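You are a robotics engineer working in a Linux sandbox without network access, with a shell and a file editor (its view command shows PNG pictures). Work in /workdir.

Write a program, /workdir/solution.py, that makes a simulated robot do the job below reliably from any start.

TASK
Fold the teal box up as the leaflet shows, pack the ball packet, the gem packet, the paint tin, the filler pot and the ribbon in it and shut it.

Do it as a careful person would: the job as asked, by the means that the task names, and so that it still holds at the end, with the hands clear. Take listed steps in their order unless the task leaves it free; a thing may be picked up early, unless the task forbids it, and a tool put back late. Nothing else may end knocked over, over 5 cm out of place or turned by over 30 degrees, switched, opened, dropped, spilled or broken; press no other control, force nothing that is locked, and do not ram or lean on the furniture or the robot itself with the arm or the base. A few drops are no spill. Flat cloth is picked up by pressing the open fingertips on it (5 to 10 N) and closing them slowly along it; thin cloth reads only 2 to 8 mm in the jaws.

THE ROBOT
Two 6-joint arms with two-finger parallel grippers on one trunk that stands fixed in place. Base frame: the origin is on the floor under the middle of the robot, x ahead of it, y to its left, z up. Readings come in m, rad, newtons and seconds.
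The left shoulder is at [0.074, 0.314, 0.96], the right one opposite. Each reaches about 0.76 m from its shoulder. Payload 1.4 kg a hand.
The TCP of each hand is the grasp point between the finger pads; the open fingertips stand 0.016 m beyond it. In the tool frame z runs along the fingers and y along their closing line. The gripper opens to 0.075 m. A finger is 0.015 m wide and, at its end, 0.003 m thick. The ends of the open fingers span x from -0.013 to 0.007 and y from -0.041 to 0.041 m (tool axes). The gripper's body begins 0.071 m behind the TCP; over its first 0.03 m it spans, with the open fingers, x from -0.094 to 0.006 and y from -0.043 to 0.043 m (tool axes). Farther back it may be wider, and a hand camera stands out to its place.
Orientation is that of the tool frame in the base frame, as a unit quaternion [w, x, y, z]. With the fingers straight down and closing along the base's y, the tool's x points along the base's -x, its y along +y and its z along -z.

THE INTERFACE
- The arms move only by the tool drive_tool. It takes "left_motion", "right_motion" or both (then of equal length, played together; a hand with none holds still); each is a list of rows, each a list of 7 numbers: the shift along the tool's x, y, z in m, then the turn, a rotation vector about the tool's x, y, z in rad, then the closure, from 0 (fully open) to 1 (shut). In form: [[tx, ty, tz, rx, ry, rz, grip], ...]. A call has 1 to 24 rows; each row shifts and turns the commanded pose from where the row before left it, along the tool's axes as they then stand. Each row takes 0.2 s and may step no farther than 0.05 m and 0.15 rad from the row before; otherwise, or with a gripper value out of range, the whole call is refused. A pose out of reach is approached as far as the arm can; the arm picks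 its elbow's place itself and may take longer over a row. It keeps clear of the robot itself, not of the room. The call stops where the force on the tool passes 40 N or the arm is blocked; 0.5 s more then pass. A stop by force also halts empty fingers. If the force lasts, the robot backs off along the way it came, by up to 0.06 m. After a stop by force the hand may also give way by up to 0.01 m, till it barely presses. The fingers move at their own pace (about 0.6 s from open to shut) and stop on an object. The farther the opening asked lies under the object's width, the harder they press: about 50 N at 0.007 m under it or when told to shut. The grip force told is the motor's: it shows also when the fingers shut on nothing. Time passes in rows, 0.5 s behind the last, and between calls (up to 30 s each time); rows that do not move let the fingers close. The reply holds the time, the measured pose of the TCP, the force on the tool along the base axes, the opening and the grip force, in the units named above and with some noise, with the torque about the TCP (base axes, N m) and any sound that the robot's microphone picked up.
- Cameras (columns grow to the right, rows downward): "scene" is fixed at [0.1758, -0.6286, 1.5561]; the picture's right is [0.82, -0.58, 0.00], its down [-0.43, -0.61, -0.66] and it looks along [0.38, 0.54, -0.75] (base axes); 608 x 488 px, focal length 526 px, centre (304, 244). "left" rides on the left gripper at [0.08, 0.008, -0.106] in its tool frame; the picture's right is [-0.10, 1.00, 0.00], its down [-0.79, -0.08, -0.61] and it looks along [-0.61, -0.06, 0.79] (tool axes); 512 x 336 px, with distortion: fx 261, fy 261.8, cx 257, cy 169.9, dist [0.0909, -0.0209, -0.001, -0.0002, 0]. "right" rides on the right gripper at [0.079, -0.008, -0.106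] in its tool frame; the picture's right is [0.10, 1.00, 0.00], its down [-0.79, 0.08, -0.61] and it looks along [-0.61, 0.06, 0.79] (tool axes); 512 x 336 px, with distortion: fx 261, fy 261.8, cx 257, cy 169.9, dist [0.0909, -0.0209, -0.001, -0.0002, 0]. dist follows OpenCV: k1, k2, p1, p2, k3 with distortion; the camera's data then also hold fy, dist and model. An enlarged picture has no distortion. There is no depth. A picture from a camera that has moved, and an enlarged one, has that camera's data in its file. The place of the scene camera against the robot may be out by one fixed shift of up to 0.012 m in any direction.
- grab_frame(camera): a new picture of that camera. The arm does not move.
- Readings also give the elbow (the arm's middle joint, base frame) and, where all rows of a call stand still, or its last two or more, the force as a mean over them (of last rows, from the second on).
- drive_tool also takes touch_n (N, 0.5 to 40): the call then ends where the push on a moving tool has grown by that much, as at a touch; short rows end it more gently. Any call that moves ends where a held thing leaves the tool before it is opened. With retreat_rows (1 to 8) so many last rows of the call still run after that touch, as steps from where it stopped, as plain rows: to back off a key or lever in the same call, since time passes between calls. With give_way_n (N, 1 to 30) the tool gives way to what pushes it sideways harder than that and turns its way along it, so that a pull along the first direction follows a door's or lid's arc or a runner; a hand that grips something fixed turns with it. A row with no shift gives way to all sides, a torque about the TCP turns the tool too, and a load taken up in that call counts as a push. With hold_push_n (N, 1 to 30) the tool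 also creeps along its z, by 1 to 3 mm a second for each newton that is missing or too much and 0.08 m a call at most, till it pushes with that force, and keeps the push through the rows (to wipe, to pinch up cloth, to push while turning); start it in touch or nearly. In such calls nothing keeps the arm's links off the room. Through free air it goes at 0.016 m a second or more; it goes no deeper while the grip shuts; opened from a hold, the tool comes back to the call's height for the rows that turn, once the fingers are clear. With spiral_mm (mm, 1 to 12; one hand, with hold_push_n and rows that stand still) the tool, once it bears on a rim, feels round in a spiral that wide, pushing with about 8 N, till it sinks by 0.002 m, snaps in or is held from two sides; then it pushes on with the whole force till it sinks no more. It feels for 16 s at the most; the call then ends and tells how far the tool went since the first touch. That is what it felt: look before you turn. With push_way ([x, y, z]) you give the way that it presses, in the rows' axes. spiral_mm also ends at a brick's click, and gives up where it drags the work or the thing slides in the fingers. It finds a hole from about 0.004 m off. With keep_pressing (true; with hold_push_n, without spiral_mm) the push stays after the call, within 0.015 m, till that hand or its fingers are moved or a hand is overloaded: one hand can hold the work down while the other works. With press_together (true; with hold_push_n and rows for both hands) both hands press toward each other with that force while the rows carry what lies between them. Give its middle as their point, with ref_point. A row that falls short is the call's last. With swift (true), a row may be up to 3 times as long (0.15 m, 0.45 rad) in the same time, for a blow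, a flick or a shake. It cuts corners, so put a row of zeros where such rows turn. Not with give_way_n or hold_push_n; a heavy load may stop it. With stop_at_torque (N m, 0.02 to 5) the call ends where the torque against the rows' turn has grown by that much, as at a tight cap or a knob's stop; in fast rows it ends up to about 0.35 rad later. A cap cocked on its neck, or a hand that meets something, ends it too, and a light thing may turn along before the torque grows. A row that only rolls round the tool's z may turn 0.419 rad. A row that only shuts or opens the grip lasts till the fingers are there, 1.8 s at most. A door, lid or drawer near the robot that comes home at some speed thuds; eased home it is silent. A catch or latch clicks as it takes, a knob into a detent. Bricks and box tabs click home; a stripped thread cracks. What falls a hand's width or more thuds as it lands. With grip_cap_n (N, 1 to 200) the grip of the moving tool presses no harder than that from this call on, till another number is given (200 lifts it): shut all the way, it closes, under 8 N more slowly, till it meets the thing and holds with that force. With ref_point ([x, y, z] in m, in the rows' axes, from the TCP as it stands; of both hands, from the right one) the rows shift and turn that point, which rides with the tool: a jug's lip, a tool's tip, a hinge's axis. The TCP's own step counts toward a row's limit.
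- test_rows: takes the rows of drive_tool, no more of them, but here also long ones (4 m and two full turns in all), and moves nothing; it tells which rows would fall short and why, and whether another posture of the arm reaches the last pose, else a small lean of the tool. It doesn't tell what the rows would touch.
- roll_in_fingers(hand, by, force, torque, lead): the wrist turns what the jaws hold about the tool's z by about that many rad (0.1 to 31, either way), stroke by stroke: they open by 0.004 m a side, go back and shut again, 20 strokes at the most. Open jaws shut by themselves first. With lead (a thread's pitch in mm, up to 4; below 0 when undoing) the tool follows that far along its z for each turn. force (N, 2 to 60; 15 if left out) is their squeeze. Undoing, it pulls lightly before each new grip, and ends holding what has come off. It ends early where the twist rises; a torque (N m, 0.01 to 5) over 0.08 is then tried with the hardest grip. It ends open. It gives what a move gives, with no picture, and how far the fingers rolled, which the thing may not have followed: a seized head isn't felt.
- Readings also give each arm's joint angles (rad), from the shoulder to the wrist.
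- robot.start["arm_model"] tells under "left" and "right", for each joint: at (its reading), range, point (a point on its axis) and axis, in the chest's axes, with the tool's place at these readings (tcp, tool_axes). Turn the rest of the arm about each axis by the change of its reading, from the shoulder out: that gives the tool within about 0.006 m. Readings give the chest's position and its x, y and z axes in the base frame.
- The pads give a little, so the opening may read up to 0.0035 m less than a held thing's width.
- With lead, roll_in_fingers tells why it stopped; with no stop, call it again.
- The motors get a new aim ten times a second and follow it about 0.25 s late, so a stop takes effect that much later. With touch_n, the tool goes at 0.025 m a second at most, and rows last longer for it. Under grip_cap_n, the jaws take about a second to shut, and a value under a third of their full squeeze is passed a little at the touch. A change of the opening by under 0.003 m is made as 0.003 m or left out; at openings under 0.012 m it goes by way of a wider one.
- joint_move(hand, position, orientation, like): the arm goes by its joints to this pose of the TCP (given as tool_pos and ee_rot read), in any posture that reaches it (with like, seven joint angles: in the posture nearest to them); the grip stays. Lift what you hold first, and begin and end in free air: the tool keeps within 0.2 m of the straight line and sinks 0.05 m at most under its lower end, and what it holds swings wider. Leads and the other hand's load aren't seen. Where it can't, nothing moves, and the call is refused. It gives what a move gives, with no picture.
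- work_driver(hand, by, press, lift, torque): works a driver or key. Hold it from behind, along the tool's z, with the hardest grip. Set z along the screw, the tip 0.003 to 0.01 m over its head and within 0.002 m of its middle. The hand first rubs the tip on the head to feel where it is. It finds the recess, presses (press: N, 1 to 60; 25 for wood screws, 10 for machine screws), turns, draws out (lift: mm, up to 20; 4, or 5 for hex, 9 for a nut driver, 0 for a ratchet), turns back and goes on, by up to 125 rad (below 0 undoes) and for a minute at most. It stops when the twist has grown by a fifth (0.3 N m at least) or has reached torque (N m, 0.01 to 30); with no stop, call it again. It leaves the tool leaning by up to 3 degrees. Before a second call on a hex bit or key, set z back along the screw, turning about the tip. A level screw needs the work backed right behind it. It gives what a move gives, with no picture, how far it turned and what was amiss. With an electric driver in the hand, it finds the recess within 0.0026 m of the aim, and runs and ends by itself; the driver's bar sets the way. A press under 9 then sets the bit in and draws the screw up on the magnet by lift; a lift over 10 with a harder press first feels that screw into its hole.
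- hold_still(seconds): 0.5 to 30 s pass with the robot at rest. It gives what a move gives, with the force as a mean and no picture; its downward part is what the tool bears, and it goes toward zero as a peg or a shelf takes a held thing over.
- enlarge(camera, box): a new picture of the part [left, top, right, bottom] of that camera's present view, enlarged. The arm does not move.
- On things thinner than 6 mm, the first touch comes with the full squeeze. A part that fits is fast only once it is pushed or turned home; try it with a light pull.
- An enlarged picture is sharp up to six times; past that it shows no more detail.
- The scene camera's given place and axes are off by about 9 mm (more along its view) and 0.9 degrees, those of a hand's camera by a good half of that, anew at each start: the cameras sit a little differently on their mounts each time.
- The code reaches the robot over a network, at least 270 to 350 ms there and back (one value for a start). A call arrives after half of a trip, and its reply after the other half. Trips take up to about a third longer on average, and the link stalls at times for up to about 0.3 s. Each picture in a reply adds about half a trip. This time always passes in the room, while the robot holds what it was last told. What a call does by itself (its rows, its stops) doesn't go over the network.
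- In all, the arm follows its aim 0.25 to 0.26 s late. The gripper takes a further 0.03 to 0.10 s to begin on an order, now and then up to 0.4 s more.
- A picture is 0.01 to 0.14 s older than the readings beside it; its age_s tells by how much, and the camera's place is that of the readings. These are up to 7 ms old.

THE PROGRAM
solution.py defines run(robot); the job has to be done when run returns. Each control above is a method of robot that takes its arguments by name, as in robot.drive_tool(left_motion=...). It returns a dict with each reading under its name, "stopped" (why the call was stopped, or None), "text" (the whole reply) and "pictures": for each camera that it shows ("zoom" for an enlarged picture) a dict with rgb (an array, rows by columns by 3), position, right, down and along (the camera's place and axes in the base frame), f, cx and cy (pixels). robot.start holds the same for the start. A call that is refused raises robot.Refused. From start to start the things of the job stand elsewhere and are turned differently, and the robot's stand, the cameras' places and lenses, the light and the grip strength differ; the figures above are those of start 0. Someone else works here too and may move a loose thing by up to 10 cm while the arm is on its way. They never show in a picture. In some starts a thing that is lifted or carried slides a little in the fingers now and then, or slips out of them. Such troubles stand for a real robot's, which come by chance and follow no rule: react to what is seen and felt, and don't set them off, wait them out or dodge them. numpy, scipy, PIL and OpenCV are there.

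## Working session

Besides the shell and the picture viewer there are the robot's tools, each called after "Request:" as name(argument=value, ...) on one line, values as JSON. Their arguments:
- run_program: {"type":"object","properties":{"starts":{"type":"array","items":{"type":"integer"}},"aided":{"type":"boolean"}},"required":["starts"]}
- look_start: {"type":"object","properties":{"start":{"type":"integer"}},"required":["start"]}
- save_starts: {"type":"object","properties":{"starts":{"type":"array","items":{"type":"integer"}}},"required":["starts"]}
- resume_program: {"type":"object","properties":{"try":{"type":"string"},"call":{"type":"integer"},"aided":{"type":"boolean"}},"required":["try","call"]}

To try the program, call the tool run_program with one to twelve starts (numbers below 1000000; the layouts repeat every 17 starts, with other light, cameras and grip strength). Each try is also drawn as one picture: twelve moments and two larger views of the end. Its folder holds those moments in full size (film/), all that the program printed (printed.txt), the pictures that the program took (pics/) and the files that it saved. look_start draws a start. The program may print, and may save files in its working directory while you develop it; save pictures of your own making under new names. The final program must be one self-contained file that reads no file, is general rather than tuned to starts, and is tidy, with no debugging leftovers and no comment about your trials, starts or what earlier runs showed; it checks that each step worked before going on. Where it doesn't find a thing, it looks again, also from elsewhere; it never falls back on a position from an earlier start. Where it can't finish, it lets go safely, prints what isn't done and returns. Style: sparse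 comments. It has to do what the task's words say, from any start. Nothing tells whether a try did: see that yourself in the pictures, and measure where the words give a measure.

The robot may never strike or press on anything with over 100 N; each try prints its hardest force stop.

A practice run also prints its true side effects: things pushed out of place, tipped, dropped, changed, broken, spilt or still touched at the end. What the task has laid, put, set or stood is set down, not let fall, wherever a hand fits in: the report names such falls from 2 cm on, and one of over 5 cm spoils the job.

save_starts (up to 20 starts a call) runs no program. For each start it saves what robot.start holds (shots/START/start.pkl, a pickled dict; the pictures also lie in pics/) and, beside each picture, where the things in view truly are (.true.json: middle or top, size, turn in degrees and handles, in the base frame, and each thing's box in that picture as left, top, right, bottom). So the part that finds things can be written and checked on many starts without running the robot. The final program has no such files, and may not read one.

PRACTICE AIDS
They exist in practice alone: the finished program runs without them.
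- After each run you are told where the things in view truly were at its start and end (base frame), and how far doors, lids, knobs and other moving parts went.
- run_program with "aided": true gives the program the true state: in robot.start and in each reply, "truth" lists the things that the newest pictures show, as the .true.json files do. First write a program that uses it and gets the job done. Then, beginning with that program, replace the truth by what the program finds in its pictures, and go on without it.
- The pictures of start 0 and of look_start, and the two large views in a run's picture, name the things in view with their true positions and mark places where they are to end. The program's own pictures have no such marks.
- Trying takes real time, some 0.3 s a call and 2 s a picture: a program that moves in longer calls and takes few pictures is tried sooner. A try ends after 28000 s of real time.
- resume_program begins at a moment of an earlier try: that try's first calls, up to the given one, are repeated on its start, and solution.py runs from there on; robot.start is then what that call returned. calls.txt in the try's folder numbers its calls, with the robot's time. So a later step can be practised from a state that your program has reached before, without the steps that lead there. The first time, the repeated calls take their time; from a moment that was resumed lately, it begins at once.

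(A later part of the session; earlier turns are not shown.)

```bash
cd /workdir && cat src/f_fold.py
```

```text
class Pinch:
    """Jaws that stand across a crease: one finger beside it, the other at the free panel's edge.

    A flat panel is rolled up a little by its edge, a half-raised one is hoisted into the jaws and turned,
    and a standing one is pushed over while its edge slides up the pad."""

    def __init__(self, box, crease, along, cam, goal=140):
        _, hinge, self.axis, outline = PANELS[crease]
        self.box, self.cam, self.goal = box, cam, goal * RAD
        self.out = np.cross(Z, self.axis)
        self.hinge = hinge + np.abs(self.axis) * along
        self.length = (outline @ self.out[:2]).max() - hinge @ self.out
        self.start = max(0, box.fold[crease]) * RAD
        self.way = "roll" if self.start < 12 * RAD else "hoist" if self.start < 52 * RAD or goal < 120 else "slide"
        span = self.length * np.cos(self.start) + CARD / 2 * np.sin(self.start)
        self.inset = {"roll": 0.003, "hoist": 0.005, "slide": min(0.044, 0.071 - span)}[self.way]
        self.force = box.pose[:3, :3] @ {"roll": -24 * Z - 3 * self.out, "hoist": -7 * Z, "slide": -21 * Z}[self.way]
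        self.upright = -4 * RAD if self.way == "roll" else 0
        self.wide = min(OPENING, self.inset + span + 0.006)
        self.side = -np.sign(np.cross(-Z, cam) @ self.out)

    def at(self, width):
        return TIP + Y * self.side * width / 2

    def pose(self, lean, width, height=0.0, sprung=0.0):
        """sprung is the share of its own slope that the lid still has."""
        point = self.hinge - self.inset * self.out + Z * CARD / 2
        if point[1] < PANELS["back"][1][1]:
            point = apply(about(PANELS["back"][1], -X * sprung * self.box.fold["back"] * RAD), point)
        point[2] += height + 0.003 * max(0, np.sin(lean))
        return self.box.pose @ tool(np.sin(lean) * self.out - np.cos(lean) * Z, self.cam, point, self.at(width))

    def width(self, angle, lean):
        c, d, rest = CARD / 2, self.inset, angle - lean
        if rest < np.pi / 2:
            return self.length * np.cos(rest) + c * np.sin(rest) + d * np.cos(lean) - c * np.sin(lean)
        return (c + d * np.sin(angle) + c * np.cos(angle)) / np.sin(rest)

    def stroke(self, most):
        """Leans and openings that push a standing panel over."""
        goal = min(self.goal, np.arccos(np.clip((0.004 - self.inset * np.cos(most)) / self.length, -1, 1)) + most)
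        angles = np.linspace(self.start, goal, 2 + int((goal - self.start) / (3 * RAD)))
        leans = np.clip((angles - max(self.start, 60 * RAD)) / 2.2, 0, most)
        return [(lean, self.width(angle, lean)) for angle, lean in zip(angles, leans)]

    def hoisted(self, angle):
        """Pose and opening of jaws that have the panel at this angle, its edge stuck to one pad."""
        depth = min(self.length * np.sin(self.start) - CARD / 2, self.length / 2)
        a = min(angle, np.pi / 2)
        width = (depth * np.cos(a) + CARD) / np.sin(a)
        across = self.length * np.cos(a) + CARD / 2 * np.sin(a) - width / 2
        height = self.length * np.sin(max(self.start, min(a - 8 * RAD, 60 * RAD))) - depth
        point = self.hinge + across * self.out + Z * height
        return self.box.pose @ about(self.hinge, self.axis * (angle - a)) @ tool(-Z, self.cam, point), width

    def key_poses(self, lean):
        last = (self.hoisted((90 + lean) * RAD)[0] if self.way == "hoist"
                else (self.pose(lean * RAD, 0.06), self.force, self.at(0.06)))
        return [self.pose(0, OPENING, 0.08, 1), (self.pose(0, self.wide), self.force, self.at(self.wide)), last]


class Folder(Watch):
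    """Folds single panels."""

    def __init__(self, robot):
        super().__init__(robot)
        self.held = None

    def seize(self):
        self.grip(self.right, 0)
        if not 0.0003 < self.right.opening < 0.006:
            raise Trouble("the card isn't in the fingers")

    def let_go(self, width=0.03, back=0.045):
        self.grip(self.right, width)
        self.move(self.right, backed(self.right.want, back))
        self.drop_hold()

    def drop_hold(self):
        if self.held and not self.locked:
            self.box = self.box.folded(self.held[1])
        self.held = None

    @property
    def locked(self):
        return self.clicks >= 2

    def turn(self, pose, start, goal, rest):
        """Holds a seized panel bent for a while, and lets it back before letting go."""
        self.move(self.right, [pose(angle) for angle in np.linspace(start, goal, 16)], speed=0.08)
        self.wait(7)
        self.move(self.right, [pose(angle) for angle in np.linspace(goal, rest, 8)], speed=0.08)

    def roll(self, p, most):
        hand, lean = self.right, p.upright
        width = p.width(p.start, lean)
        self.move(hand, [p.pose(lean, width)] * 6, width - 0.008, p.force, p.at(width), cap=8)
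        width = hand.opening
        self.move(hand, [p.pose(lean, width)] * 3, width - 0.004, p.force, p.at(width))
        self.move(hand, [p.pose(most / 2, width), p.pose(most, width)], None, p.force, p.at(width), turn=0.35)
        self.wait(6)
        self.release(p, most)

    def push_over(self, p, most):
        stroke = p.stroke(most)
        for part in (stroke[i:i + 12] for i in range(0, len(stroke), 12)):
            self.move(self.right, [p.pose(*way) for way in part], [width - 0.001 for _, width in part], p.force,
                      p.at(part[-1][1]), turn=0.15)
        self.wait(7)
        self.release(p, stroke[-1][0])

    def release(self, p, lean):
        widths = list(np.linspace(self.right.opening, OPENING, 5))
        self.move(self.right, [p.pose(lean, width) for width in widths], widths, 0.6 * p.force, self.right.at)
        self.move(self.right, [p.pose(lean, OPENING, 0.003), p.pose(0, OPENING, 0.006)])

    def hoist(self, p, most):
        angles = np.arctan(1 / np.linspace(1 / np.tan(p.start), 0.05, 12))
        for part, force in ((angles[angles < 0.7], p.force), (angles[angles >= 0.7], NO_FORCE)):
            if len(part):
                poses, widths = zip(*map(p.hoisted, part))
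                self.move(self.right, list(poses), list(widths), force, speed=0.025)
        self.seize()
        self.turn(lambda angle: p.hoisted(angle * RAD)[0], 90, min(p.goal / RAD, 90 + most / RAD), 85)
        self.grip(self.right, 0.04)

    def pinch(self, p):
        hand, lean = self.right, p.upright
        most = hand.easiest(range(45 if p.way == "hoist" else 36, 20, -3), p.key_poses, 0.05) * RAD
        slopes = np.linspace(1, 0, 5) if p.box.fold["back"] > 3 else [0]
        self.move(hand, p.pose(lean, p.wide, 0.058 if p.start > 0.2 else 0.03, slopes[0]), p.wide, settle=1)
        self.move(hand, [p.pose(lean, p.wide, 0.004, s) for s in slopes], speed=0.08, settle=2)
        self.move(hand, p.pose(lean, p.wide, -0.004), speed=0.03)
        self.move(hand, p.pose(lean, p.wide), force=p.force, at=p.at(p.wide))
        {"roll": self.roll, "hoist": self.hoist, "slide": self.push_over}[p.way](p, most)
        shifts = [p.pose(0, 0, 0, s)[:3, 3] - p.pose(0, 0)[:3, 3] for s in slopes[::-1]]
        self.move(hand, [frame(None, shift) @ hand.want for shift in shifts], speed=0.08)
        self.move(hand, [raised(hand.want, 0.03), p.pose(0, OPENING, 0.08, 1)], [hand.width, OPENING])

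    def crease(self, name, site, least):
        """Bends a crease until it stays at the least angle; card springs back, so it is bent far beyond."""
        def plan():
            return Pinch(self.box, name, *site)

        for _ in range(12):
            self.hover(self.right, lambda: plan().pose(0, OPENING, 0.08, 1), OPENING)
            angle = self.box.fold[name]
            if angle >= least:
                return
            self.unsure = ({"back": (0, 36)} if "back" in lineage(name) else {}) | {name: (max(-4, angle - 15), 110)}
            self.pinch(plan())
        raise Trouble(f"the {name} panel doesn't stay up")

    def side_site(self, sides):
        options = [(side, (along, cam)) for along in (0, -0.04) for side in sides for cam in (-Y, Y)]
        return self.right.easiest(options, lambda o: Pinch(self.box, o[0], *o[1]).key_poses(33), 0.15)

    def side_grip(self, side, along, tilt, cam, angle=None):
        """The pose in the box's frame of a hand that holds a side wall by its faces."""
        s = SIDES[side]
        grip = tool([-s * np.cos(tilt * RAD), np.sin(tilt * RAD), 0], cam, np.array([s * 0.1095, along, 0]))
        return Box(np.eye(4), {side: self.box.fold[side] if angle is None else angle}).frames[side] @ grip

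    def take_side(self, grips, *poses):
        """Seizes a side wall in the easiest of these ways, given the poses that the box is to have."""
        def key_poses(how):
            grip = self.side_grip(*how, 89)
            return [backed(self.box.pose @ grip, 0.05)] + [T @ grip for T in (self.box.pose, *poses)]

        side, *how = self.right.easiest(list(itertools.product(*grips)), key_poses, 0.1)
        self.hover(self.right, lambda: backed(self.box.pose @ self.side_grip(side, *how), 0.05), 0.036)
        self.move(self.right, self.box.pose @ self.side_grip(side, *how), settle=1)
        self.seize()
        self.held = self.side_grip(side, *how, 89), {side: self.box.fold[side]}
        self.box = self.box.folded({side: 89})
        self.carry(np.eye(4))

    def carry(self, *tilts, speed=0.06):
        """Moves the box in the right hand through these poses, given in the frame in which it lies."""
        self.move(self.right, [self.box.pose @ T @ self.held[0] for T in tilts], speed=speed, turn=5 * speed, settle=1)

    def slide(self, spot):
        self.box = self.box.moved(lying(*spot))
        self.carry(np.eye(4))

    def lies_at(self, spot):
        shift, turn = gap(self.box.pose, lying(*spot))
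        return shift < 0.012 and turn < 4 * RAD

    def bring(self, spot, sides=tuple(SIDES)):
        """Slides the box to a spot by a side wall that stands."""
        for _ in range(4):
            if self.lies_at(spot):
                return
            self.take_side([sides, (0, -0.04), (0, 20), (-Y, Y)], lying(*spot), raised(lying(*spot), 0.05))
            self.slide(spot)
            self.let_go()
            self.see(self.right)
        raise Trouble("the box can't be brought to a free spot")

    def flat_spot(self, support=0.045):
        return self.ground.spot((0.40, -0.17), support, [(-0.14, 0.147, -0.15, 0.15), (-0.09, 0.09, 0.15, 0.22),
                                                         (-0.04, 0.02, 0.22, 0.26), (-0.13, 0.135, -0.35, -0.15)])

    def tray_spot(self, support=0.06):
        return self.ground.spot((0.39, -0.03), support, [(-0.095, 0.105, -0.15, 0.15), (-0.13, 0.135, -0.35, -0.15)])
```

```bash
cd /workdir && cat src/g_build.py src/i_run.py
```

```text
def tipped(angle):
    return about(PANELS["back"][1] - Z * CARD / 2, X * angle * RAD)


class Builder(Folder):
    """Folds the box step by step."""

    HOLD = [["near"], [-0.03], (30, 20), (-Y, Y)]
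    TRAY = {"front": 89.5, "top": 80, "inner": 99, "far": 89, "near": 89, "far front ear": 89.5, "near front ear": 89.5}

    def sides(self):
        for _ in SIDES:
            flat = [side for side in ("far", "near") if self.box.fold[side] < 68]
            if flat:
                self.crease(*self.side_site(flat), 71)
            standing = [side for side in SIDES if self.box.fold[side] > 60]
            self.bring(self.flat_spot() if "near" in standing else self.flat_spot(0.09), standing)

    def gauge_left(self):
        self.park(self.right)
        self.study(self.left, 0.002)

    def astride(self, point, tilt, width=0.0, finger=0, lean=0):
        """A hand whose jaws close along the box's y, pointing back by tilt; finger 1 is the front one, -1 the other."""
        z = rot(-X * tilt * RAD) @ [np.sin(lean * RAD), 0, -np.cos(lean * RAD)]
        return self.box.pose @ tool(z, -X, np.array(point), TIP + Y * finger * width / 2 + X * 0.0005 * lean)

    def pin(self, x):
        """The left hand pins the blank's front end to the table."""
        def pose(height):
            return self.astride([x, 0.182, CARD + height], 41)

        self.hover(self.left, lambda: backed(pose(0.02), 0.1), 0)
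        self.move(self.left, pose(0.008), settle=1)
        self.move(self.left, pose(-0.004), speed=0.03)
        self.move(self.left, pose(0), force=-12 * Z)

    def unpin(self):
        self.move(self.left, self.left.want)
        self.move(self.left, backed(raised(self.left.want, 0.02), 0.1))

    def ear(self, name, least, goal):
        """Takes an ear by its faces from above and twists it in."""
        side = PANELS[name][0]
        s, e = SIDES[side], PANELS[name][2][0]

        def pose(angle, tilt, upright=87):
            grip = tool([-s * np.cos(tilt * RAD), -e * np.sin(tilt * RAD), 0], Y * e * s, np.array([s * 0.1135, e * 0.1305, 0]))
            return self.box.folded({side: upright, name: angle}).frames[name] @ grip

        def entry(lead, tilt):
            angle = self.box.fold[name]
            return frame(pose(angle + lead, tilt)[:3, :3], pose(angle, tilt, self.box.fold[side])[:3, 3])

        def key_poses(how):
            return [backed(entry(*how), 0.06), entry(*how)] + [pose(angle, how[1]) for angle in (60, 105, goal)]

        for _ in range(4):
            lead, tilt = self.right.easiest(list(itertools.product((0, 12, 22, 30), (0, 10, 20))), key_poses)
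            self.hover(self.right, lambda: backed(entry(lead, tilt), 0.06), 0.04)
            if self.box.fold[name] > least:
                return
            self.move(self.right, entry(lead, tilt), settle=1)
            self.unsure = {side: (55, 100), name: (0, 125)}
            self.grip(self.right, 0.015)
            self.seize()
            self.turn(lambda angle: pose(angle, tilt), self.box.fold[name] + lead, goal, 88)
            self.let_go(0.026, 0.07)
            self.see(self.right)
            if self.box.fold[name] > least:
                return
        raise Trouble(f"the {name} doesn't stay in")

    def ears(self):
        self.bring(self.flat_spot())
        pinned = None
        for name, pin in (("far back ear", -0.055), ("near back ear", -0.055), ("far front ear", -0.055), ("near front ear", 0.055)):
            least, goal = (70, 138) if "front" in name else (76, 149)
            if self.box.fold[name] > least:
                continue
            if pin != pinned:
                if pinned:
                    self.aside()
                    self.unpin()
                self.pin(pin)
                pinned = pin
            self.ear(name, least, goal)
        if pinned:
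            self.unpin()

    def aside(self):
        self.go(self.right, tool([0.25, 0, -1], -X, apply(self.box.pose, [-0.03, -0.12, 0.13])))

    def front(self):
        """The right hand lifts the blank's front end for the left to get under it and push the wall up."""
        def wedge(y, z):
            return self.astride([-0.01, y, z], 52)

        for _ in range(3):
            if self.box.fold["front"] > 35:
                return
            self.bring(self.flat_spot())
            self.take_side(self.HOLD, self.box.pose @ tipped(10), lying(*self.tray_spot()))
            self.carry(tipped(10))
            self.go(self.left, wedge(0.23, 0.11), 0)
            self.move(self.left, wedge(0.215, 0.024), settle=1)
            self.move(self.left, wedge(0.168, 0.022), speed=0.05)
            self.carry(np.eye(4))
            self.unsure |= {"front": (0, 75)}
            arc = [(25, 0.078), (35, 0.07), (50, 0.06), (65, 0.048), (80, 0.042), (86, 0.04)]
            self.move(self.left, [wedge(0.09 + r * np.cos(a * RAD), r * np.sin(a * RAD)) for a, r in arc], speed=0.06, settle=1)
            self.move(self.right, self.right.want, force=4 * Y)
            self.move(self.left, self.left.want, force=-4 * Y)
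            self.wait(6)
            self.move(self.right, self.right.want)
            self.move(self.left, [wedge(0.125, 0.045), wedge(0.19, 0.06), wedge(0.22, 0.13)], speed=0.08)
            self.see(self.left)
        raise Trouble("the front wall doesn't stay up")

    def top(self):
        """Takes the inner wall and the narrow top strip by their faces, so that only the strip's own crease can give."""
        hand = self.right

        def pose(front, top):
            grip = tool([np.sin(lean * RAD), -np.cos(lean * RAD), 0], -X, np.array([0.0004 * lean - 0.014, 0.1412, 0]))
            return self.box.folded({"front": front, "top": top}).frames["top"] @ grip

        def overhang():
            return 0.06 * np.sin((slope - self.box.fold["front"] - self.box.fold["top"]) * RAD)

        def entry(distance):
            return pose(self.box.fold["front"], slope - self.box.fold["front"]) @ frame(None, [0, overhang() / 2, -distance])

        self.park(self.left)
        if self.held:
            self.let_go()
        for _ in range(3):
            if self.box.fold["top"] > 42:
                return
            self.bring(self.flat_spot())
            least = max(60, self.box.fold["front"] + self.box.fold["top"])
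            for lean, slope in sorted(itertools.product((0, 10, 20, 30), least + np.arange(0, 40, 10)),
                                      key=lambda way: way[0] + 1.5 * way[1]):
                if min(hand.ease(entry(0.075)), hand.ease(entry(0))) > 0.07:
                    break
            self.hover(hand, lambda: entry(0.075), OPENING)
            start = np.array([self.box.fold["front"], slope - self.box.fold["front"]])
            self.unsure = {"front": (10, 75), "top": (0, 90)}
            self.move(hand, entry(0), min(OPENING, abs(overhang()) + 0.024), settle=2)
            self.move(hand, pose(*start), 0.008, speed=0.015, settle=1)
            self.seize()
            self.move(hand, [pose(*angles) for angles in np.linspace(start, (25, 105), 10)], force=-5 * Z, speed=0.08)
            self.wait(7)
            self.move(hand, [pose(*angles) for angles in np.linspace((25, 105), (35, 58), 10)], speed=0.08)
            self.let_go(0.04, 0.085)
            self.see(hand)
        raise Trouble("the wall's top doesn't stay bent")

    def roll_over(self):
        """The left hand folds the inner wall down, clamps it to the front wall and drags its tabs into their slots."""
        hand = self.left

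        def push(front, top, inner, lever, tilt, width):
            panel = Box(np.eye(4), {"front": front, "top": top, "inner": inner}).frames["inner"]
            return self.astride(apply(panel, [-0.01, 0.1465 + lever / 1000, -CARD / 2]), tilt, width / 1000, -1, lean)

        def clamp(height, width, tilt=0):
            return self.astride([-0.01, 0.088, height], tilt, width, 1, lean)

        for lean in (0, 8, 14, 20):
            if min(hand.ease(clamp(0.09, OPENING)), hand.ease(clamp(0.02, 0.01), -30 * Z)) > 0.07:
                break
        now = [self.box.fold[name] for name in ("front", "top", "inner")]
        width = np.interp(sum(now), (100, 160), (40, 62))
        start = frame(None, -0.015 * self.box.frames["inner"][:3, 2]) @ push(*now, 38, 72 - 0.8 * width, width)
        self.go(hand, frame(None, [0, 0.02, 0.05]) @ start, width / 1000)
        self.move(hand, start, settle=1)
        self.unsure = {"front": (20, 95), "inner": (0, 125)}
        for *way, press in ((60, 58, 0, 42, 35, 50, 0), (86, 62, 2, 44, 25, 56, 0), (89, 75, 5, 46, 22, 56, 1),
                            (89, 88, 10, 46, 18, 56, 3), (89, 88, 25, 45, 15, 50, 7), (89, 88, 40, 44, 10, 44, 7)):
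            if sum(way[:3]) > sum(now):
                self.move(hand, push(*way), way[-1] / 1000, -press * Z, speed=0.04)
        # the front ears stand in the way till the inner wall has wedged them back
        for press in (7, 14, 21, 28):
            if apply(hand.pose, TIP)[2] > TABLE + 0.027:
                self.move(hand, clamp(0.02, 0.038, 4), 0.038, -press * Z, speed=0.03)
                say('down', press, apply(hand.pose, TIP)[2])
        self.move(hand, clamp(0.02, 0.04), 0.04, speed=0.03, settle=2)
        for width in (0.033, 0.026, 0.02, 0.014, 0.009, 0.005):
            self.move(hand, [clamp(0.02, width)] * 2, width, speed=0.03)
        self.wait(3)
        for squeeze, press in ((14, 28), (18, 36)):
            if not self.locked:
                self.move(hand, [clamp(0.02, 0.008)] * 3, 0, -press * Z, cap=squeeze)
                say('dragged', squeeze, press)
        self.move(hand, clamp(0.02, 0.008), 0, -10 * Z, cap=10)
        self.move(hand, clamp(0.02, 0.008), 0.04, -10 * Z)
        self.move(hand, [clamp(0.02, 0.055), clamp(0.1, 0.055)], OPENING)

    def tray(self):
        for _ in range(3):
            if not self.locked:
                self.take_side(self.HOLD, lying(*self.tray_spot()))
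                self.slide(self.tray_spot())
                if self.box.fold["inner"] < 85:
                    self.roll_over()
                else:
                    self.steady(0, 30)
                    self.unsteady()
            if self.locked:
                self.box, self.unsure = self.box.folded(self.TRAY), {}
            self.park(self.left)
            if self.held:
                self.carry(np.eye(4))
                self.let_go()
            self.see(self.right)
            if self.locked:
                return
        raise Trouble("the tabs don't click")

    def back(self):
        """Tips the tray over its back edge, so that the table folds the back wall."""
        for _ in range(3):
            if self.box.fold["back"] > 15:
                return
            tilts = [tipped(angle) for angle in np.linspace(0, 88, 13)]
            self.take_side([["near"], (0, -0.03), (-22, -12, -32), (-Y, Y)], *(self.box.pose @ T for T in tilts[::3]))
            self.unsure = {"back": (0, 45)}
            self.carry(*tilts, speed=0.1)
            self.carry(*tilts[::-1], speed=0.1)
            self.let_go()
            self.see(self.right)
        raise Trouble("the back wall doesn't stay up")

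    def steady(self, x=-0.045, press=10):
        """The left hand holds the tray down with the front wall's top edge in the gap between its fingers."""
        def pose(y, z):
            return self.astride([x, y, z], 60, 0.012, 1)

        self.go(self.left, pose(0.115, 0.09), 0.012)
        self.move(self.left, pose(0.1, 0.053), settle=2)
        self.move(self.left, pose(0.087, 0.053), speed=0.03, settle=1)
        self.move(self.left, pose(0.087, 0.042), speed=0.03)
        self.move(self.left, pose(0.087, 0.044), force=-press * Z)

    def unsteady(self):
        self.move(self.left, self.left.want)
        self.move(self.left, raised(backed(self.left.want, 0.03), 0.02))

    def wings(self):
        self.bring(self.tray_spot(0.082))
        self.aside()
        self.steady()
        for wing in ("far wing", "near wing"):
            if self.box.fold[wing] < 84:
                self.crease(wing, (-0.235, -Y, 157), 84)
        if self.box.fold["flap"] < 55:
            self.crease("flap", (-0.015, -X, 110), 55)
        self.unsteady()
        self.park(self.right)


class Job(Builder):
    def steps(self):
        return [("finding the box", self.survey),
                ("the side walls", self.sides),
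                ("gauging the left arm", self.gauge_left),
                ("the ears", self.ears),
                ("the front wall", self.front),
                ("the wall's top", self.top),
                ("the inner wall", self.tray),
                ("the back wall", self.back),
                ("the wings and the flap", self.wings)]

    def withdraw(self):
        """Lets go and lifts both hands clear."""
        waiting = list(self.hands)
        for hand in self.hands * 3:
            if hand in waiting:
                try:
                    if apply(hand.want, TIP)[2] < self.clear_height():
                        self.travel(hand, hand.want, min(OPENING, hand.opening + 0.02))
                    self.park(hand)
                    waiting.remove(hand)
                except Trouble as trouble:
                    print(f"The {hand.name} hand can't withdraw: {trouble}")
        self.drop_hold()

    def attempt(self, name, step):
        for _ in range(4):
            try:
                step()
                return True
            except (Trouble, self.robot.Refused) as trouble:
                print(f"Trouble with {name}: {trouble}")
                self.withdraw()
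        return False


def run(robot):
    job = Job(robot)
    steps = job.steps()
    while steps and job.attempt(*steps[0]):
        steps.pop(0)
    job.withdraw()
    print("Not done: " + ", ".join(name for name, _ in steps) if steps else "The box is folded, packed and shut.")
```

```bash
cd /workdir && cat src/e_watch.py src/b_box.py
```

```text
class Ground:
    """Where the table is free, by the votes of several views."""

    CELL = 0.005
    XS, YS = np.arange(0.15, 0.75, CELL), np.arange(-0.7, 0.4, CELL)

    def __init__(self, views):
        points = np.stack(np.broadcast_arrays(self.XS[:, None], self.YS, TABLE), -1)
        red, _, blue = np.moveaxis([view.rgb for view in views], -1, 0)
        warmth = (red - blue).clip(0) / np.sqrt(red + 10)
        flat = (warmth > 0.55 * np.percentile(warmth, 96)) | (np.array([view.teal for view in views]) > 0.15)
        past_fingers = cv2.erode(np.float32(np.sum(flat, 0) > 1), np.ones((7, 7)))
        seen = free = 0
        for view, mask in zip(views, flat):
            uv = view.project(points)
            steep = (view.eye[2] - TABLE) / np.linalg.norm(points - view.eye, axis=-1)
            vote = steep ** 8 * view.holds(uv) * sample(past_fingers, uv)
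            seen, free = seen + vote, free + vote * sample(np.float32(mask), uv)
        self.blocked = cv2.medianBlur(np.float32(free < 0.55 * seen), 3)
        off_table = self.blocked[:, (self.YS > -0.45) & (self.YS < -0.08)].mean(1) > 0.25
        self.edge = self.XS[off_table & (self.XS < 0.42)].max(initial=0.15) + self.CELL / 2
        self.blocked[self.XS < self.edge + 0.015] = 0

    def spot(self, ideal, support, parts):
        """The spot nearest to the ideal one that is support behind the table's edge and has these rectangles free."""
        def cost(spot):
            x, y = self.XS - spot[0], self.YS - spot[1]
            hits = sum(self.blocked[(x > x0) & (x < x1)][:, (y > y0) & (y < y1)].sum() for x0, x1, y0, y1 in parts)
            overhang = max(0, self.edge + support - spot[0])
            return 0.01 * hits + 30 * overhang + np.hypot(2 * (spot[0] - ideal[0]), spot[1] - ideal[1])

        shifts = itertools.product(np.arange(-0.04, 0.061, self.CELL), np.arange(-0.2, 0.001, self.CELL))
        return (*min((np.add(ideal, shift) for shift in shifts), key=cost), 0.0)


class Watch(Rig):
    """Keeps track of the box."""

    PARKS = {"left": (0.29, 0.48, 0.96), "right": (0.29, -0.48, 0.96)}
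    # fingertips (x; y from the box's middle; height), the camera's side, and where the fingers point
    STUDIES = {
        "right": [(0.34, -0.02, 0.19, 180, 0.1, 0), (0.40, 0.03, 0.16, 250, 0, 0.2), (0.33, 0.08, 0.15, 215, 0.2, 0.4),
                  (0.45, 0.04, 0.13, 170, 0.45, 0), (0.40, 0.04, 0.11, 125, 0, -0.1), (0.38, -0.12, 0.17, 95, 0.1, -0.2),
                  (0.32, -0.13, 0.11, 150, -0.2, -0.2), (0.44, -0.18, 0.12, 190, 0.3, -0.3),
                  (0.36, -0.22, 0.12, 230, -0.3, 0), (0.44, -0.16, 0.15, 275, 0.3, 0.1),
                  (0.35, -0.05, 0.11, 265, -0.35, 0.1), (0.32, -0.06, 0.12, 185, 0, 0.5)],
        "left": [(0.40, 0.24, 0.19, 90, 0.1, -0.35), (0.33, 0.16, 0.16, 130, 0.1, -0.1), (0.45, 0.20, 0.13, 60, 0, -0.3),
                 (0.42, 0.12, 0.12, 175, 0.3, -0.5), (0.32, 0.10, 0.13, 200, 0, -0.2), (0.34, 0.02, 0.15, 160, 0.3, -0.4),
                 (0.40, 0.06, 0.12, 100, 0.35, -0.3), (0.36, 0.24, 0.12, 105, -0.25, -0.1), (0.31, 0.17, 0.11, 170, -0.2, 0),
                 (0.44, 0.28, 0.13, 70, -0.1, -0.6)],
    }

    def __init__(self, robot):
        super().__init__(robot)
        self.box = Box(lying(0.43, -0.25, 0))
        self.unsure = {}
        self.ground = self.scene_pose = None

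    def scene(self):
        view = View(self.robot.grab_frame(camera="scene")["pictures"]["scene"])
        view.pose = view.read if self.scene_pose is None else self.scene_pose
        return view

    def clear_height(self):
        corners = [apply(T, np.c_[PANELS[n][3], np.zeros(len(PANELS[n][3]))]) for n, T in self.box.frames.items()]
        return max(TABLE + 0.085, np.vstack(corners)[:, 2].max() + 0.035)

    def go(self, hand, pose, width=None):
        self.travel(hand, pose, width, self.clear_height())

    def park(self, hand):
        self.go(hand, tool(-Z, -X, np.array(self.PARKS[hand.name])), OPENING)

    def levelled(self):
        return self.box.moved(lying(*self.box.spot))

    def look(self, hand):
        """Takes the box's state from this hand's camera, if the picture settles it."""
        fit = find_box(self.levelled(), self.view(hand), self.unsure)
        if not fit.good or not all(fit.shows(crease) for crease in self.unsure):
            return False
        self.box, self.unsure = fit.box, {}
        return True

    def glance(self):
        """Takes the box's rough place from the scene camera."""
        play = LYING * [1, 1, 8, 1, 1, 1]
        fit = find_box(self.levelled(), self.scene(), self.unsure, play, 0.25, 0.8)
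        if fit.count > 60 and fit.share > 0.5:
            self.box = self.box.moved(lying(*fit.box.spot))

    def search(self, hand):
        """Looks at the box from several sides until it is seen."""
        for _ in range(2):
            crease = next(reversed(self.unsure), "base")
            middle = apply(self.box.frames[crease], np.r_[PANELS[crease][3].mean(0), 0])
            middle = np.r_[(2 * middle[:2] + self.box.pose[:2, 3]) / 3, self.clear_height() + 0.04]
            poses = [tool(-Z - 0.15 * side, side, middle + 0.07 * side) for side in map(heading, np.arange(8) * np.pi / 4)]
            poses = [T for T in poses if hand.ease(T) > 0.03 and T[0, 3] < self.box.spot[0] + 0.08]
            for pose in sorted(poses, key=lambda T: gap(T, hand.want)[1]):
                self.go(hand, pose, 0)
                if self.look(hand):
                    return
            self.glance()
        raise Trouble("the box can't be made out")

    def see(self, hand):
        if not self.look(hand):
            self.search(hand)

    def hover(self, hand, pose, width):
        """Goes to a pose that is a function of the box, and makes sure from there that the box is where it was."""
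        for _ in range(5):
            aimed = pose()
            self.go(hand, aimed, width)
            if not self.look(hand):
                before = None if self.unsure else self.box.pose
                self.search(hand)
                if before is not None and gap(before, self.box.pose)[0] < 0.005:
                    self.go(hand, pose(), width)
                    return
            elif gap(aimed, pose())[0] < 0.015:
                return
        raise Trouble("the box doesn't stay in its place")

    def study(self, hand, leeway):
        """Learns the arm's errors from many views of the box; leeway is how well its place is known."""
        views, sightings, spot = [], [], self.box.spot
        for x, y, z, cam, *lean in self.STUDIES[hand.name]:
            pose = tool([*lean, -1], heading(cam * RAD), np.array([x, spot[1] + y, TABLE + z]))
            if hand.ease(pose) < 0.03:
                continue
            self.go(hand, pose, OPENING)
            views.append(self.view(hand))
            fit = find_box(self.box, views[-1], None, LOOSE, reaches=(40, 30, 20, 12, 8, 5, 3, 2, 2))
            if fit.good and fit.count > 90:
                sightings.append((views[-1], fit))
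                if len(sightings) in (1, 4):
                    self.box = self.box.moved(lying(*hand.calibrate(sightings, spot, leeway)[0]))
        if len(sightings) < 6:
            raise Trouble("too few views show the box")
        spot, misses = hand.calibrate(sightings, spot, leeway)
        self.box = self.box.moved(lying(*spot))
        if np.sort(misses)[-2] > 0.008:
            hand.errors = hand.PRIOR.copy()
            hand.yield_to_stop()
            raise Trouble("the views of the box disagree")
        for view in views:
            view.pose = hand.camera(view)
        return views

    def survey(self):
        self.park(self.left)
        self.glance()
        views = self.study(self.right, 0.03)
        for x, y, lean in ((0.37, 0.04, 0), (0.48, 0, 0.25), (0.47, -0.15, 0.2), (0.36, -0.3, -0.2)):
            self.go(self.right, tool([lean, 0, -1], -X, np.array([x, y, TABLE + 0.19])))
            views.append(self.view(self.right))
        self.ground = Ground(views)
        view = self.scene()
        fit = find_box(self.box, view, None, LOOSE * [0.4, 0.4, 0.4, 0.1, 0.1, 0.1])
        if fit.good:
            self.scene_pose = self.box.pose @ inv(fit.box.pose) @ view.pose


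TABLE = 0.740
CARD = 0.0028


def mirrored(points):
    return [(-x, y) for x, y in points[::-1]]


def build_panels():
    """name: (parent, hinge point, hinge axis, outline) in the flat blank; x to the far side, y to the front."""
    def whole(half):
        return half + mirrored(half)

    ear = [(84.8, 83.5), (133, 83.5), (133, 122.5), (123.2, 142.3), (84.8, 142.3)]
    wing = [(76.5, -295), (122.7, -276.2), (122.7, -193.5), (114, -176.3), (104.3, -162), (95.4, -152.1),
            (86, -146.3), (76.5, -145)]
    table = {
        "base": (None, (0, 0), X, whole([(81.5, -86.5), (81.5, 86.5)])),
        "front": ("base", (0, 86.5), X, whole([(83, 86.5), (83, 139.7)])),
        "top": ("front", (0, 139.7), X, whole([(78.8, 139.7), (78.5, 146.5)])),
        "inner": ("top", (0, 146.5), X, whole([(78.5, 146.5), (75.5, 196.5)])),
        "back": ("base", (0, -86.5), -X, whole([(81.7, -139.7), (81.7, -86.5)])),
        "lid": ("back", (0, -139.7), -X, whole([(78.2, -302.4), (78.2, -139.7)])),
        "flap": ("lid", (0, -302.4), -X, whole([(60.7, -345.3), (72.5, -302.4)])),
    }
    for side, s in SIDES.items():
        flip = list if s > 0 else mirrored
        table[side] = ("base", (81.5 * s, 0), -s * Y, flip([(81.5, -83.5), (134.8, -83.5), (134.8, 83.5), (81.5, 83.5)]))
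        table[side + " front ear"] = (side, (0, 83.5), X, flip(ear))
        table[side + " back ear"] = (side, (0, -83.5), -X, flip([(x, -y) for x, y in ear[::-1]]))
        table[side + " wing"] = ("lid", (76.5 * s, 0), -s * Y, flip(wing))
        table[side + " tab"] = ("inner", (0, 196.5), X, flip([(27, 196.5), (63, 196.5), (60, 199.5), (30, 199.5)]))
    return {name: (parent, np.r_[hinge, 0] / 1000, axis, np.array(outline) / 1000)
            for name, (parent, hinge, axis, outline) in table.items()}


def lineage(name):
    return [name] + lineage(PANELS[name][0]) if name else []


def walls(outline):
    """Outward normals and offsets of a convex outline's edges."""
    d = np.roll(outline, -1, 0) - outline
    normal = np.c_[d[:, 1], -d[:, 0]] / np.linalg.norm(d, axis=1)[:, None]
    return normal, (normal * outline).sum(1)


def beyond(outline, points):
    normal, offset = walls(outline)
    return (points[..., :2] @ normal.T - offset).max(-1)


def build_rim(step=0.005):
    """Each panel as a slab of planes (flagged where they show teal), and points along the edges of its faces."""
    slabs, rows = [], []
    for i, (name, (parent, _, _, outline)) in enumerate(PANELS.items()):
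        kin = [PANELS[n][3] for n in NAMES if n == parent or PANELS[n][0] == name]
        planes = [(0, 0, 1, CARD / 2, 1), (0, 0, -1, CARD / 2, 1)]
        for a, b, normal, offset in zip(outline, np.roll(outline, -1, 0), *walls(outline)):
            length = np.linalg.norm(b - a)
            count = max(1, int(length / step))
            points = a + np.outer((np.arange(count) + 0.5) / count, b - a)
            joined = np.min([beyond(k, points + 0.001 * normal) for k in kin], 0) < 0
            planes.append((*normal, 0, offset, joined.mean() > 0.6))
            rows += [(i, *p, z, *(b - a) / length, 0) for p in points for z in (CARD / 2, -CARD / 2) if length > 0.008]
        slabs.append(np.array(planes, float))
    rows = np.array(rows)
    return slabs, rows[:, 0].astype(int), rows[:, 1:4], rows[:, 4:7]


SIDES = {"near": -1, "far": 1}
PANELS = build_panels()
NAMES = list(PANELS)
CREASES = [n for n in NAMES[1:] if not n.endswith("tab")]
SWINGS = np.array([[crease in lineage(name) for crease in CREASES] for name in NAMES])
SLABS, RIM_PANEL, RIM_AT, RIM_WAY = build_rim()


def lying(x, y, yaw):
    return frame(rot(Z * yaw), [x, y, TABLE + CARD / 2])


class Box:
    """Where the base lies and how far each crease is folded (degrees)."""

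    def __init__(self, pose, fold=None):
        self.pose = pose
        self.fold = dict.fromkeys(NAMES[1:], 0.0) | (fold or {})
        self.frames = {"base": pose}
        for name in NAMES[1:]:
            parent, hinge, axis, _ = PANELS[name]
            self.frames[name] = self.frames[parent] @ about(hinge, axis * self.fold[name] * RAD)

    @property
    def spot(self):
        return self.pose[0, 3], self.pose[1, 3], np.arctan2(self.pose[1, 0], self.pose[0, 0])

    def folded(self, fold):
        return Box(self.pose, self.fold | fold)

    def moved(self, pose):
        return Box(pose, self.fold)

    def hit(self, eye, rays):
        """How far along each ray the card is met, and whether it shows teal there."""
        depth, teal = np.full(len(rays), np.inf), np.zeros(len(rays), bool)
        for name, planes in zip(NAMES, SLABS):
            back = inv(self.frames[name])
            slope = rays @ (planes[:, :3] @ back[:3, :3]).T + 1e-12
            t = (planes[:, 3] - planes[:, :3] @ apply(back, eye)) / slope
            entries = np.where(slope < 0, t, -np.inf)
            enter = entries.max(1)
            met = (enter < np.where(slope > 0, t, np.inf).min(1)) & (enter > 0) & (enter < depth)
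            depth[met], teal[met] = enter[met], planes[entries[met].argmax(1), 4] > 0
        return depth, teal
```

```bash
cd /workdir && cat src/c_see.py dev.py mk.py
```

```text
class View:
    """A picture freed of its lens's distortion; read is where the camera was read to be, pose where it is."""

    def __init__(self, picture):
        u, _, vt = np.linalg.svd(np.column_stack([picture["right"], picture["down"], picture["along"]]))
        self.read = self.pose = frame(u @ vt, picture["position"])
        self.f = np.array([picture["f"], picture.get("fy", picture["f"])])
        self.centre = np.array([picture["cx"], picture["cy"]]) - 0.5
        K = np.array([[self.f[0], 0, self.centre[0]], [0, self.f[1], self.centre[1]], [0, 0, 1]])
        rgb = np.asarray(picture["rgb"], np.float32)
        self.size = np.array(rgb.shape[1::-1])
        maps = cv2.initUndistortRectifyMap(K, np.array(picture.get("dist", np.zeros(5)), float), None, K,
                                           rgb.shape[1::-1], cv2.CV_32FC1)
        self.valid = cv2.erode(cv2.remap(np.ones(rgb.shape[:2], np.float32), *maps, cv2.INTER_NEAREST),
                               np.ones((5, 5)), borderValue=0)
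        self.rgb = cv2.GaussianBlur(cv2.remap(rgb, *maps, cv2.INTER_CUBIC).clip(0, 255), (0, 0), 0.6)
        self.teal = tealness(self.rgb)

    @property
    def eye(self):
        return self.pose[:3, 3]

    def project(self, points):
        c = apply(inv(self.pose), points)
        return np.where(c[..., 2:] > 0.02, c[..., :2] / np.maximum(c[..., 2:], 0.02) * self.f + self.centre, -1e3)

    def rays(self, uv):
        n = (uv - self.centre) / self.f
        return np.concatenate([n, np.ones_like(n[..., :1])], -1) @ self.pose[:3, :3].T

    def holds(self, uv):
        return sample(self.valid, uv) > 0.99

    def gradient(self, points, normal):
        """How a shift of each point moves its picture along the normal (px per m)."""
        c = apply(inv(self.pose), points)
        n = normal * self.f
        return np.c_[n, -(n * c[:, :2]).sum(1) / c[:, 2]] / c[:, 2:] @ self.pose[:3, :3].T


def sample(image, uv):
    if uv.size == 0:
        return np.zeros(uv.shape[:-1] + image.shape[2:], np.float32)
    grid = uv.astype(np.float32).reshape(len(uv), -1, 2)
    return cv2.remap(image, grid, None, cv2.INTER_LINEAR).reshape(uv.shape[:-1] + image.shape[2:])


def tealness(rgb):
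    """About 0.3 or more on the card, near 0 on grey, below 0 on wood."""
    r, g, b = np.moveaxis(rgb, -1, 0)
    return (np.minimum(g, b + 0.25 * g) - r) / (g + 12)


class Rim:
    """The points of the card's edges where a view should pass from teal to something else."""

    def __init__(self, box, view, panels=NAMES, width=1.0):
        chosen = np.isin(RIM_PANEL, [NAMES.index(n) for n in panels])
        panel = RIM_PANEL[chosen]
        F = np.array(list(box.frames.values()))[panel]
        at = np.einsum("nij,nj->ni", F[:, :3, :3], RIM_AT[chosen]) + F[:, :3, 3]
        uv = view.project(at)
        along = view.project(at + 0.001 * np.einsum("nij,nj->ni", F[:, :3, :3], RIM_WAY[chosen])) - uv
        length = np.linalg.norm(along, axis=1)
        keep = view.holds(uv) & (length > 0.1)
        panel, at, uv = panel[keep], at[keep], uv[keep]
        normal = along[keep, ::-1] * [1, -1] / length[keep, None]
        steps = np.array([-2.5 * width, -0.3, 0.3, 1.8 * width])
        steps = np.r_[steps, -steps[[3, 0]]]
        depth, teal = box.hit(view.eye, view.rays(uv + normal * steps[:, None, None]).reshape(-1, 3))
        depth, teal = depth.reshape(6, -1), teal.reshape(6, -1)
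        bare = depth[1:3].min(0) > (at - view.eye) @ view.pose[:3, 2] - 0.005
        falls = teal[0] & teal[1] & ~teal[2] & ~teal[3]
        rises = teal[5] & teal[2] & ~teal[1] & ~teal[4]
        keep = bare & (falls | rises)
        self.panel, self.at, self.uv = panel[keep], at[keep], uv[keep]
        self.normal = (normal * np.where(falls, 1, -1)[:, None])[keep]

    def score(self, view):
        inner, outer = (sample(view.teal, self.uv + k * self.normal) for k in (-2.5, 1.3))
        return np.where(np.abs(inner) < 0.1, -0.02, np.clip(inner.clip(None, 0.45) - outer, 0, 0.3) - 0.12).sum()

    def offsets(self, view, reach):
        """How far along its normal each point's nearest edge lies; nan where there is none."""
        steps = np.arange(-reach - 3, reach + 3.1, 0.5)
        uv = self.uv[:, None] + self.normal[:, None] * steps[:, None]
        rgb = sample(view.rgb, uv)
        green, teal = rgb[..., 1] - rgb[..., 0], tealness(rgb)
        drop = green[:, 3:-7] - green[:, 7:-3]
        before, peak, after = drop[:, :-2], drop[:, 1:-1], drop[:, 2:]
        inner, outer = teal[:, 2:-10], np.minimum(teal[:, 9:-3], teal[:, 11:-1])
        good = (peak >= before) & (peak > after) & (peak > 3) & (inner > 0.16) & (outer < 0.65 * inner - 0.02)
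        good &= view.holds(uv[:, 6:-6])
        place = steps[6:-6] + 0.25 * (before - after) / np.minimum(before - 2 * peak + after, -1e-3)
        place = np.where(good, place, np.inf)
        best = place[np.arange(len(place)), np.abs(place).argmin(1)]
        return np.where(np.isfinite(best), best, np.nan)


LYING = np.array([0.03, 0.03, 0.002, 0.008, 0.008, 0.2])
LOOSE = np.array([0.05, 0.05, 0.05, 0.2, 0.2, 0.2])


class Fit:
    """The box fitted to the edges in a view; slack tells how many degrees each crease may be off."""

    def __init__(self, box, view, slack=None, play=LYING, reaches=(12, 8, 5, 3, 2, 2), panels=NAMES):
        spread = np.r_[play, [(slack or {}).get(n, 1.0) * RAD for n in CREASES]]
        total = np.zeros(len(spread))
        self.box, self.count, self.share = box, 0, 0.0
        for reach in reaches:
            rim = Rim(box, view, panels)
            off = rim.offsets(view, reach)
            found = np.isfinite(off)
            if found.sum() < 20:
                return
            at, g, off = rim.at[found], view.gradient(rim.at[found], rim.normal[found]), off[found]
            hinges = [(apply(box.frames[n], PANELS[n][1]), box.frames[n][:3, :3] @ PANELS[n][2]) for n in CREASES]
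            swing = np.column_stack([np.cross(at - point, g) @ axis for point, axis in hinges])
            J = np.c_[g, np.cross(at - box.pose[:3, 3], g), swing * SWINGS[rim.panel[found]]]
            scale, step = max(0.5, reach / 4), np.zeros(len(spread))
            for _ in range(5):
                weight = 0.3 / scale ** 2 / (1 + ((off - J @ step) / scale) ** 2) ** 2
                info = J.T @ (J * weight[:, None]) + np.diag(spread ** -2)
                step = np.linalg.solve(info, J.T @ (weight * off) - total / spread ** 2)
            total += step
            pose = frame(rot(step[3:6]) @ box.pose[:3, :3], box.pose[:3, 3] + step[:3])
            box = Box(pose, {n: box.fold[n] + turn / RAD for n, turn in zip(CREASES, step[6:])})
        met = np.zeros(len(found), bool)
        met[found] = np.abs(off - J @ step) < 1.2
        shown = met | (np.abs(sample(view.teal, rim.uv - 2.5 * rim.normal)) > 0.1)
        self.box, self.count, self.share = box, met.sum(), met.sum() / shown.sum()
        self.covariance = np.linalg.inv(info)
        self.doubt = np.sqrt(np.diag(self.covariance))
        self.panel, self.met = rim.panel[shown], met[shown]

    @property
    def good(self):
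        return self.count > 60 and self.share > 0.6 and self.doubt[:2].max() < 0.003

    def shows(self, crease):
        """Whether the edges of this panel are where the fit has them."""
        met = self.met[self.panel == NAMES.index("inner" if crease == "top" else crease)]
        return met.sum() >= 6 and met.mean() > 0.5 and self.doubt[6 + CREASES.index(crease)] < 3 * RAD


def swung(box, view, unsure):
    """The box with each of these creases at the angle in its range that suits the view best."""
    for crease, (low, high) in unsure.items():
        later = set(list(unsure)[list(unsure).index(crease) + 1:])
        panels = [n for n in NAMES if crease in lineage(n) and not later & set(lineage(n))]
        boxes = [box.folded({crease: angle}) for angle in np.arange(low, high + 1, 1.5)]
        box = max(boxes, key=lambda b: Rim(b, view, panels).score(view))
    return box


def guesses(box, view, span, turn, count=5):
    """Poses on the table near the box's own at which its outline suits the view."""
    step = max(0.006, span / 14)
    zoom = view.f[0] / np.linalg.norm(view.eye - box.pose[:3, 3])
    rim = Rim(box, view, width=5 * zoom / 500)
    if len(rim.at) < 20:
        return []
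    pick = np.linspace(0, len(rim.at) - 1, 120).astype(int)
    at, across = rim.at[pick], view.rays(rim.normal[pick] + view.centre) - view.pose[:3, 2]
    across *= 0.8 * step / np.linalg.norm(across, axis=1)[:, None]
    teal = cv2.GaussianBlur((view.teal.clip(0.05, 0.3) - 0.05) * view.valid, (0, 0), 0.5 * step * zoom)
    shifts = np.array([(x, y, 0) for x in np.arange(-span, span + 1e-6, step) for y in np.arange(-span, span + 1e-6, step)])
    scored = []
    for yaw in np.arange(-turn, turn + 1e-6, step / 0.2):
        T = about(box.pose[:3, 3], Z * yaw)
        inner, outer = (view.project(apply(T, at + k * across) + shifts[:, None]) for k in (-1, 1))
        score = ((sample(teal, inner) - sample(teal, outer)) * view.holds(outer)).sum(1)
        scored += [(score[i], frame(None, shifts[i]) @ T @ box.pose) for i in np.argsort(-score)[:3]]
    poses = []
    for _, pose in sorted(scored, key=lambda s: -s[0]):
        if all(gap(pose, p)[0] > 2.5 * step or gap(pose, p)[1] > 12 * step for p in poses):
            poses.append(pose)
    return poses[:count]


def find_box(box, view, unsure=None, play=LYING, span=0.13, turn=0.6, reaches=(12, 8, 5, 3, 2, 2)):
    """Fits the box near where it was, else farther off; unsure gives the range of creases that have moved."""
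    unsure = unsure or {}
    settled = [n for n in NAMES if not set(lineage(n)) & set(unsure)]
    slack = {n: 2 for n in CREASES if abs(box.fold[n]) > 5} | dict.fromkeys(unsure, 8)

    def attempt(pose):
        fit = Fit(box.moved(pose), view, slack, play, reaches, settled)
        if not unsure:
            return fit
        found = swung(fit.box if fit.count > 30 else box.moved(pose), view, unsure)
        return Fit(found.moved(lying(*found.spot)), view, slack, play, (6, 4, 3, 2, 2))

    fits = [attempt(box.pose)]
    for reach, swing in ((0.03, 0.15), (span, turn)):
        if fits[0].good and fits[0].share > 0.7:
            break
        fits += [attempt(pose) for pose in guesses(box, view, reach, swing, 3)]
        fits.sort(key=lambda f: -f.count * f.share)
    return fits[0]


# ---- dev harness
import pickle, io, contextlib, traceback, base64, zlib, time, sys
np.set_printoptions(suppress=True, linewidth=200, precision=1)
TN={'right side':'near','left side':'far','right front ear':'near front ear','left front ear':'far front ear','right back ear':'near back ear','left back ear':'far back ear','front wall':'front','wall top':'top','inner wall':'inner','back wall':'back','lid':'lid','lid flap':'flap','right lid wing':'near wing','left lid wing':'far wing'}
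def short(n): return ''.join(w[0] for w in n.split()) if ' ' in n else n
def dump(o):
    if isinstance(o,(Hand,Chain,Box,Ground,Rig)) or type(o).__name__ in('Item',): return ('OBJ',type(o).__name__,{k:dump(v) for k,v in o.__dict__.items() if k not in('robot','left','right')})
    if isinstance(o,list): return [dump(x) for x in o]
    if isinstance(o,dict): return {k:dump(v) for k,v in o.items()}
    return o
def load(o):
    if isinstance(o,tuple) and len(o)==3 and isinstance(o[0],str) and o[0]=='OBJ':
        c=globals()[o[1]]; x=c.__new__(c); x.__dict__.update({k:load(v) for k,v in o[2].items()}); return x
    if isinstance(o,list): return [load(x) for x in o]
    if isinstance(o,dict): return {k:load(v) for k,v in o.items()}
    return o
class Spy:
    def __init__(s,robot,n=0): s.r=robot; s.start=robot.start; s.Refused=robot.Refused; s.n=n; s.T={}; s.now={}; s.calls=[]; s.pic=None; s.t=0; s.upd(robot.start)
    def upd(s,r):
        if 'truth' in r: s.now={t['name']:t for t in r['truth']}; s.T.update(s.now)
        s.t=r.get('t',s.t)
    def folds(s): return {TN[k[9:]]:t['now'] for k,t in s.now.items() if k[9:] in TN}
    def __getattr__(s,name):
        def call(**kw):
            s.n+=1; r=getattr(s.r,name)(**kw); s.upd(r)
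            if r.get('pictures'): s.pic=r['pictures']
            odd=[l for l in r.get('text','').split('\n') if l.startswith(('stopped','heard')) or 'out of reach' in l]
            if odd: print('  ! #%d'%s.n,' | '.join(odd).replace('; the commanded pose is now the measured one','')[:220])
            s.calls.append((s.n,name,kw,{k:v for k,v in r.items() if k not in('pictures','text')}))
            return r
        return call
def state(spy,box=None):
    b=spy.T.get('teal box'); out=''
    if b:
        out='T(%.3f %.3f %.0f%s)'%(*b['centre'][:2],b['yaw']%360-180,' tilt%d'%b['tilt'] if b['tilt'] else '')
        if box: out+=' e(%.0f %.0f %.1f z%.1f)'%((box.spot[0]-b['centre'][0])*1e3,(box.spot[1]-b['centre'][1])*1e3,box.spot[2]/RAD-(b['yaw']%360-180),(box.pose[2,3]-TABLE-CARD/2)*1e3)
    F=spy.folds()
    for n in CREASES:
        t=F.get(n); m=box.fold[n] if box else None
        if box is None:
            if t is not None and abs(t)>3: out+=' %s %.0f'%(short(n),t)
        elif (t is not None and abs(t-m)>3) or n in state.watch: out+=' %s %.0f/%s'%(short(n),m,'%.0f'%t if t is not None else '?')
    return out
state.watch=()
LOOKS=[]; _find=find_box
def find_box(box,view,unsure=None,*a,**kw):
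    t0=time.process_time(); fit=_find(box,view,unsure,*a,**kw); spy=JOB.robot; state.watch=tuple(unsure or ())
    cam=list(spy.pic)[0]; ok=fit.good and all(fit.shows(c) for c in unsure or ())
    if VERBOSE>1 or not ok or unsure: print(' look #%d %s n%d %.2f%s'%(spy.n,cam[0],fit.count,fit.share,'' if ok else ' BAD' if not fit.good else ' UNSHOWN'),state(spy,fit.box))
    pic=dict(spy.pic[cam]); pic['rgb']=cv2.imencode('.png',np.asarray(pic['rgb'],'u1'))[1]
    LOOKS.append(dict(n=spy.n,cam=cam,pic=pic,pose=view.pose,box=(box.pose,box.fold),unsure=unsure,a=a,kw=kw,fit=(fit.box.pose,fit.box.fold,fit.count,fit.share,ok),truth=dict(spy.now),T=dict(spy.T)))
    return fit
def say(*a):
    print('  #%d'%JOB.robot.n,*a,state(JOB.robot))
_cal=Hand.calibrate
def cal(self,s,spot,lee):
    r=_cal(self,s,spot,lee)
    if len(s)>4: print(' cal',self.name,len(s),'miss',r[1]*1e3,'dq',self.errors[:6]/RAD,'base',self.errors[6:9]*1e3,'cam',self.errors[9:12]*1e3)
    return r
Hand.calibrate=cal
def traced(cls,*names):
    for n in names:
        def f(self,*a,_f=getattr(cls,n),_n=n,**k):
            r=_f(self,*a,**k); say(_n); return r
        setattr(cls,n,f)
traced(Builder,'roll_over')
VERBOSE=1; RESUME=[]; UNTIL=99; HOOK=None
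def run(robot):
    global JOB
    with open('out.txt','w') as o, contextlib.redirect_stdout(o):
        try:
            if RESUME:
                C=[pickle.loads(zlib.decompress(base64.b64decode(r))) for r in RESUME]; C=[(n,k,load(d)) for n,k,d in C]
                n,k,JOB=min(C,key=lambda c:sum(np.linalg.norm(h.read[:3,3]-robot.start[h.name+'_tool_pos']) for h in c[2].hands)); JOB.robot=Spy(robot,n); JOB.left,JOB.right=JOB.hands
            else: k=0; JOB=Job(Spy(robot))
            spy=JOB.robot; steps=JOB.steps()
            if HOOK: HOOK(JOB)
            for i in range(k,min(UNTIL,len(steps))):
                print('==',i,steps[i][0],'#%d t=%.0f'%(spy.n,spy.t)); ok=JOB.attempt(*steps[i])
                if i==0: print('edge',JOB.ground.edge,np.round(JOB.flat_spot(),3).tolist(),np.round(JOB.tray_spot(),3).tolist())
                if not ok: print('GAVE UP'); break
                pickle.dump((spy.n,i+1,dump(JOB)),open('state%d.pkl'%(i+1),'wb'))
            else:
                if UNTIL>len(steps): JOB.withdraw()
            print('== end #%d t=%.0f'%(spy.n,spy.t),state(spy))
        except Exception: traceback.print_exc(file=o)
        pickle.dump(LOOKS,open('looks.pkl','wb')); pickle.dump(JOB.robot.calls,open('calls.pkl','wb'))
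#!/usr/bin/env python3
"""mk.py [-r run state] [-u until] [-v level] [extra.py]: dev build; mk.py final: plain build"""
import sys,glob,base64,zlib,pickle,py_compile
a=sys.argv[1:]; s=''.join(open(f).read() for f in sorted(glob.glob('/workdir/src/*.py')))
if a!=['final']:
    s+=open('/workdir/dev.py').read()
    while a:
        k=a.pop(0)
        if k=='-r':
            pre=a.pop(0); st=a.pop(0)
            for run in sorted(glob.glob('/workdir/runs/'+pre+'*')):
                if not glob.glob(run+'/state%s.pkl'%st): continue
                b=open(run+'/state%s.pkl'%st,'rb').read()
                s+='RESUME.append(%r)\n'%base64.b64encode(zlib.compress(b)).decode(); print('resume',run,'call',pickle.loads(b)[0])
        elif k=='-u': s+='UNTIL=%s\n'%a.pop(0)
        elif k=='-v': s+='VERBOSE=%s\n'%a.pop(0)
        else: s+=open(k).read()
open('/workdir/solution.py','w').write(s); py_compile.compile('/workdir/solution.py',doraise=True)
```

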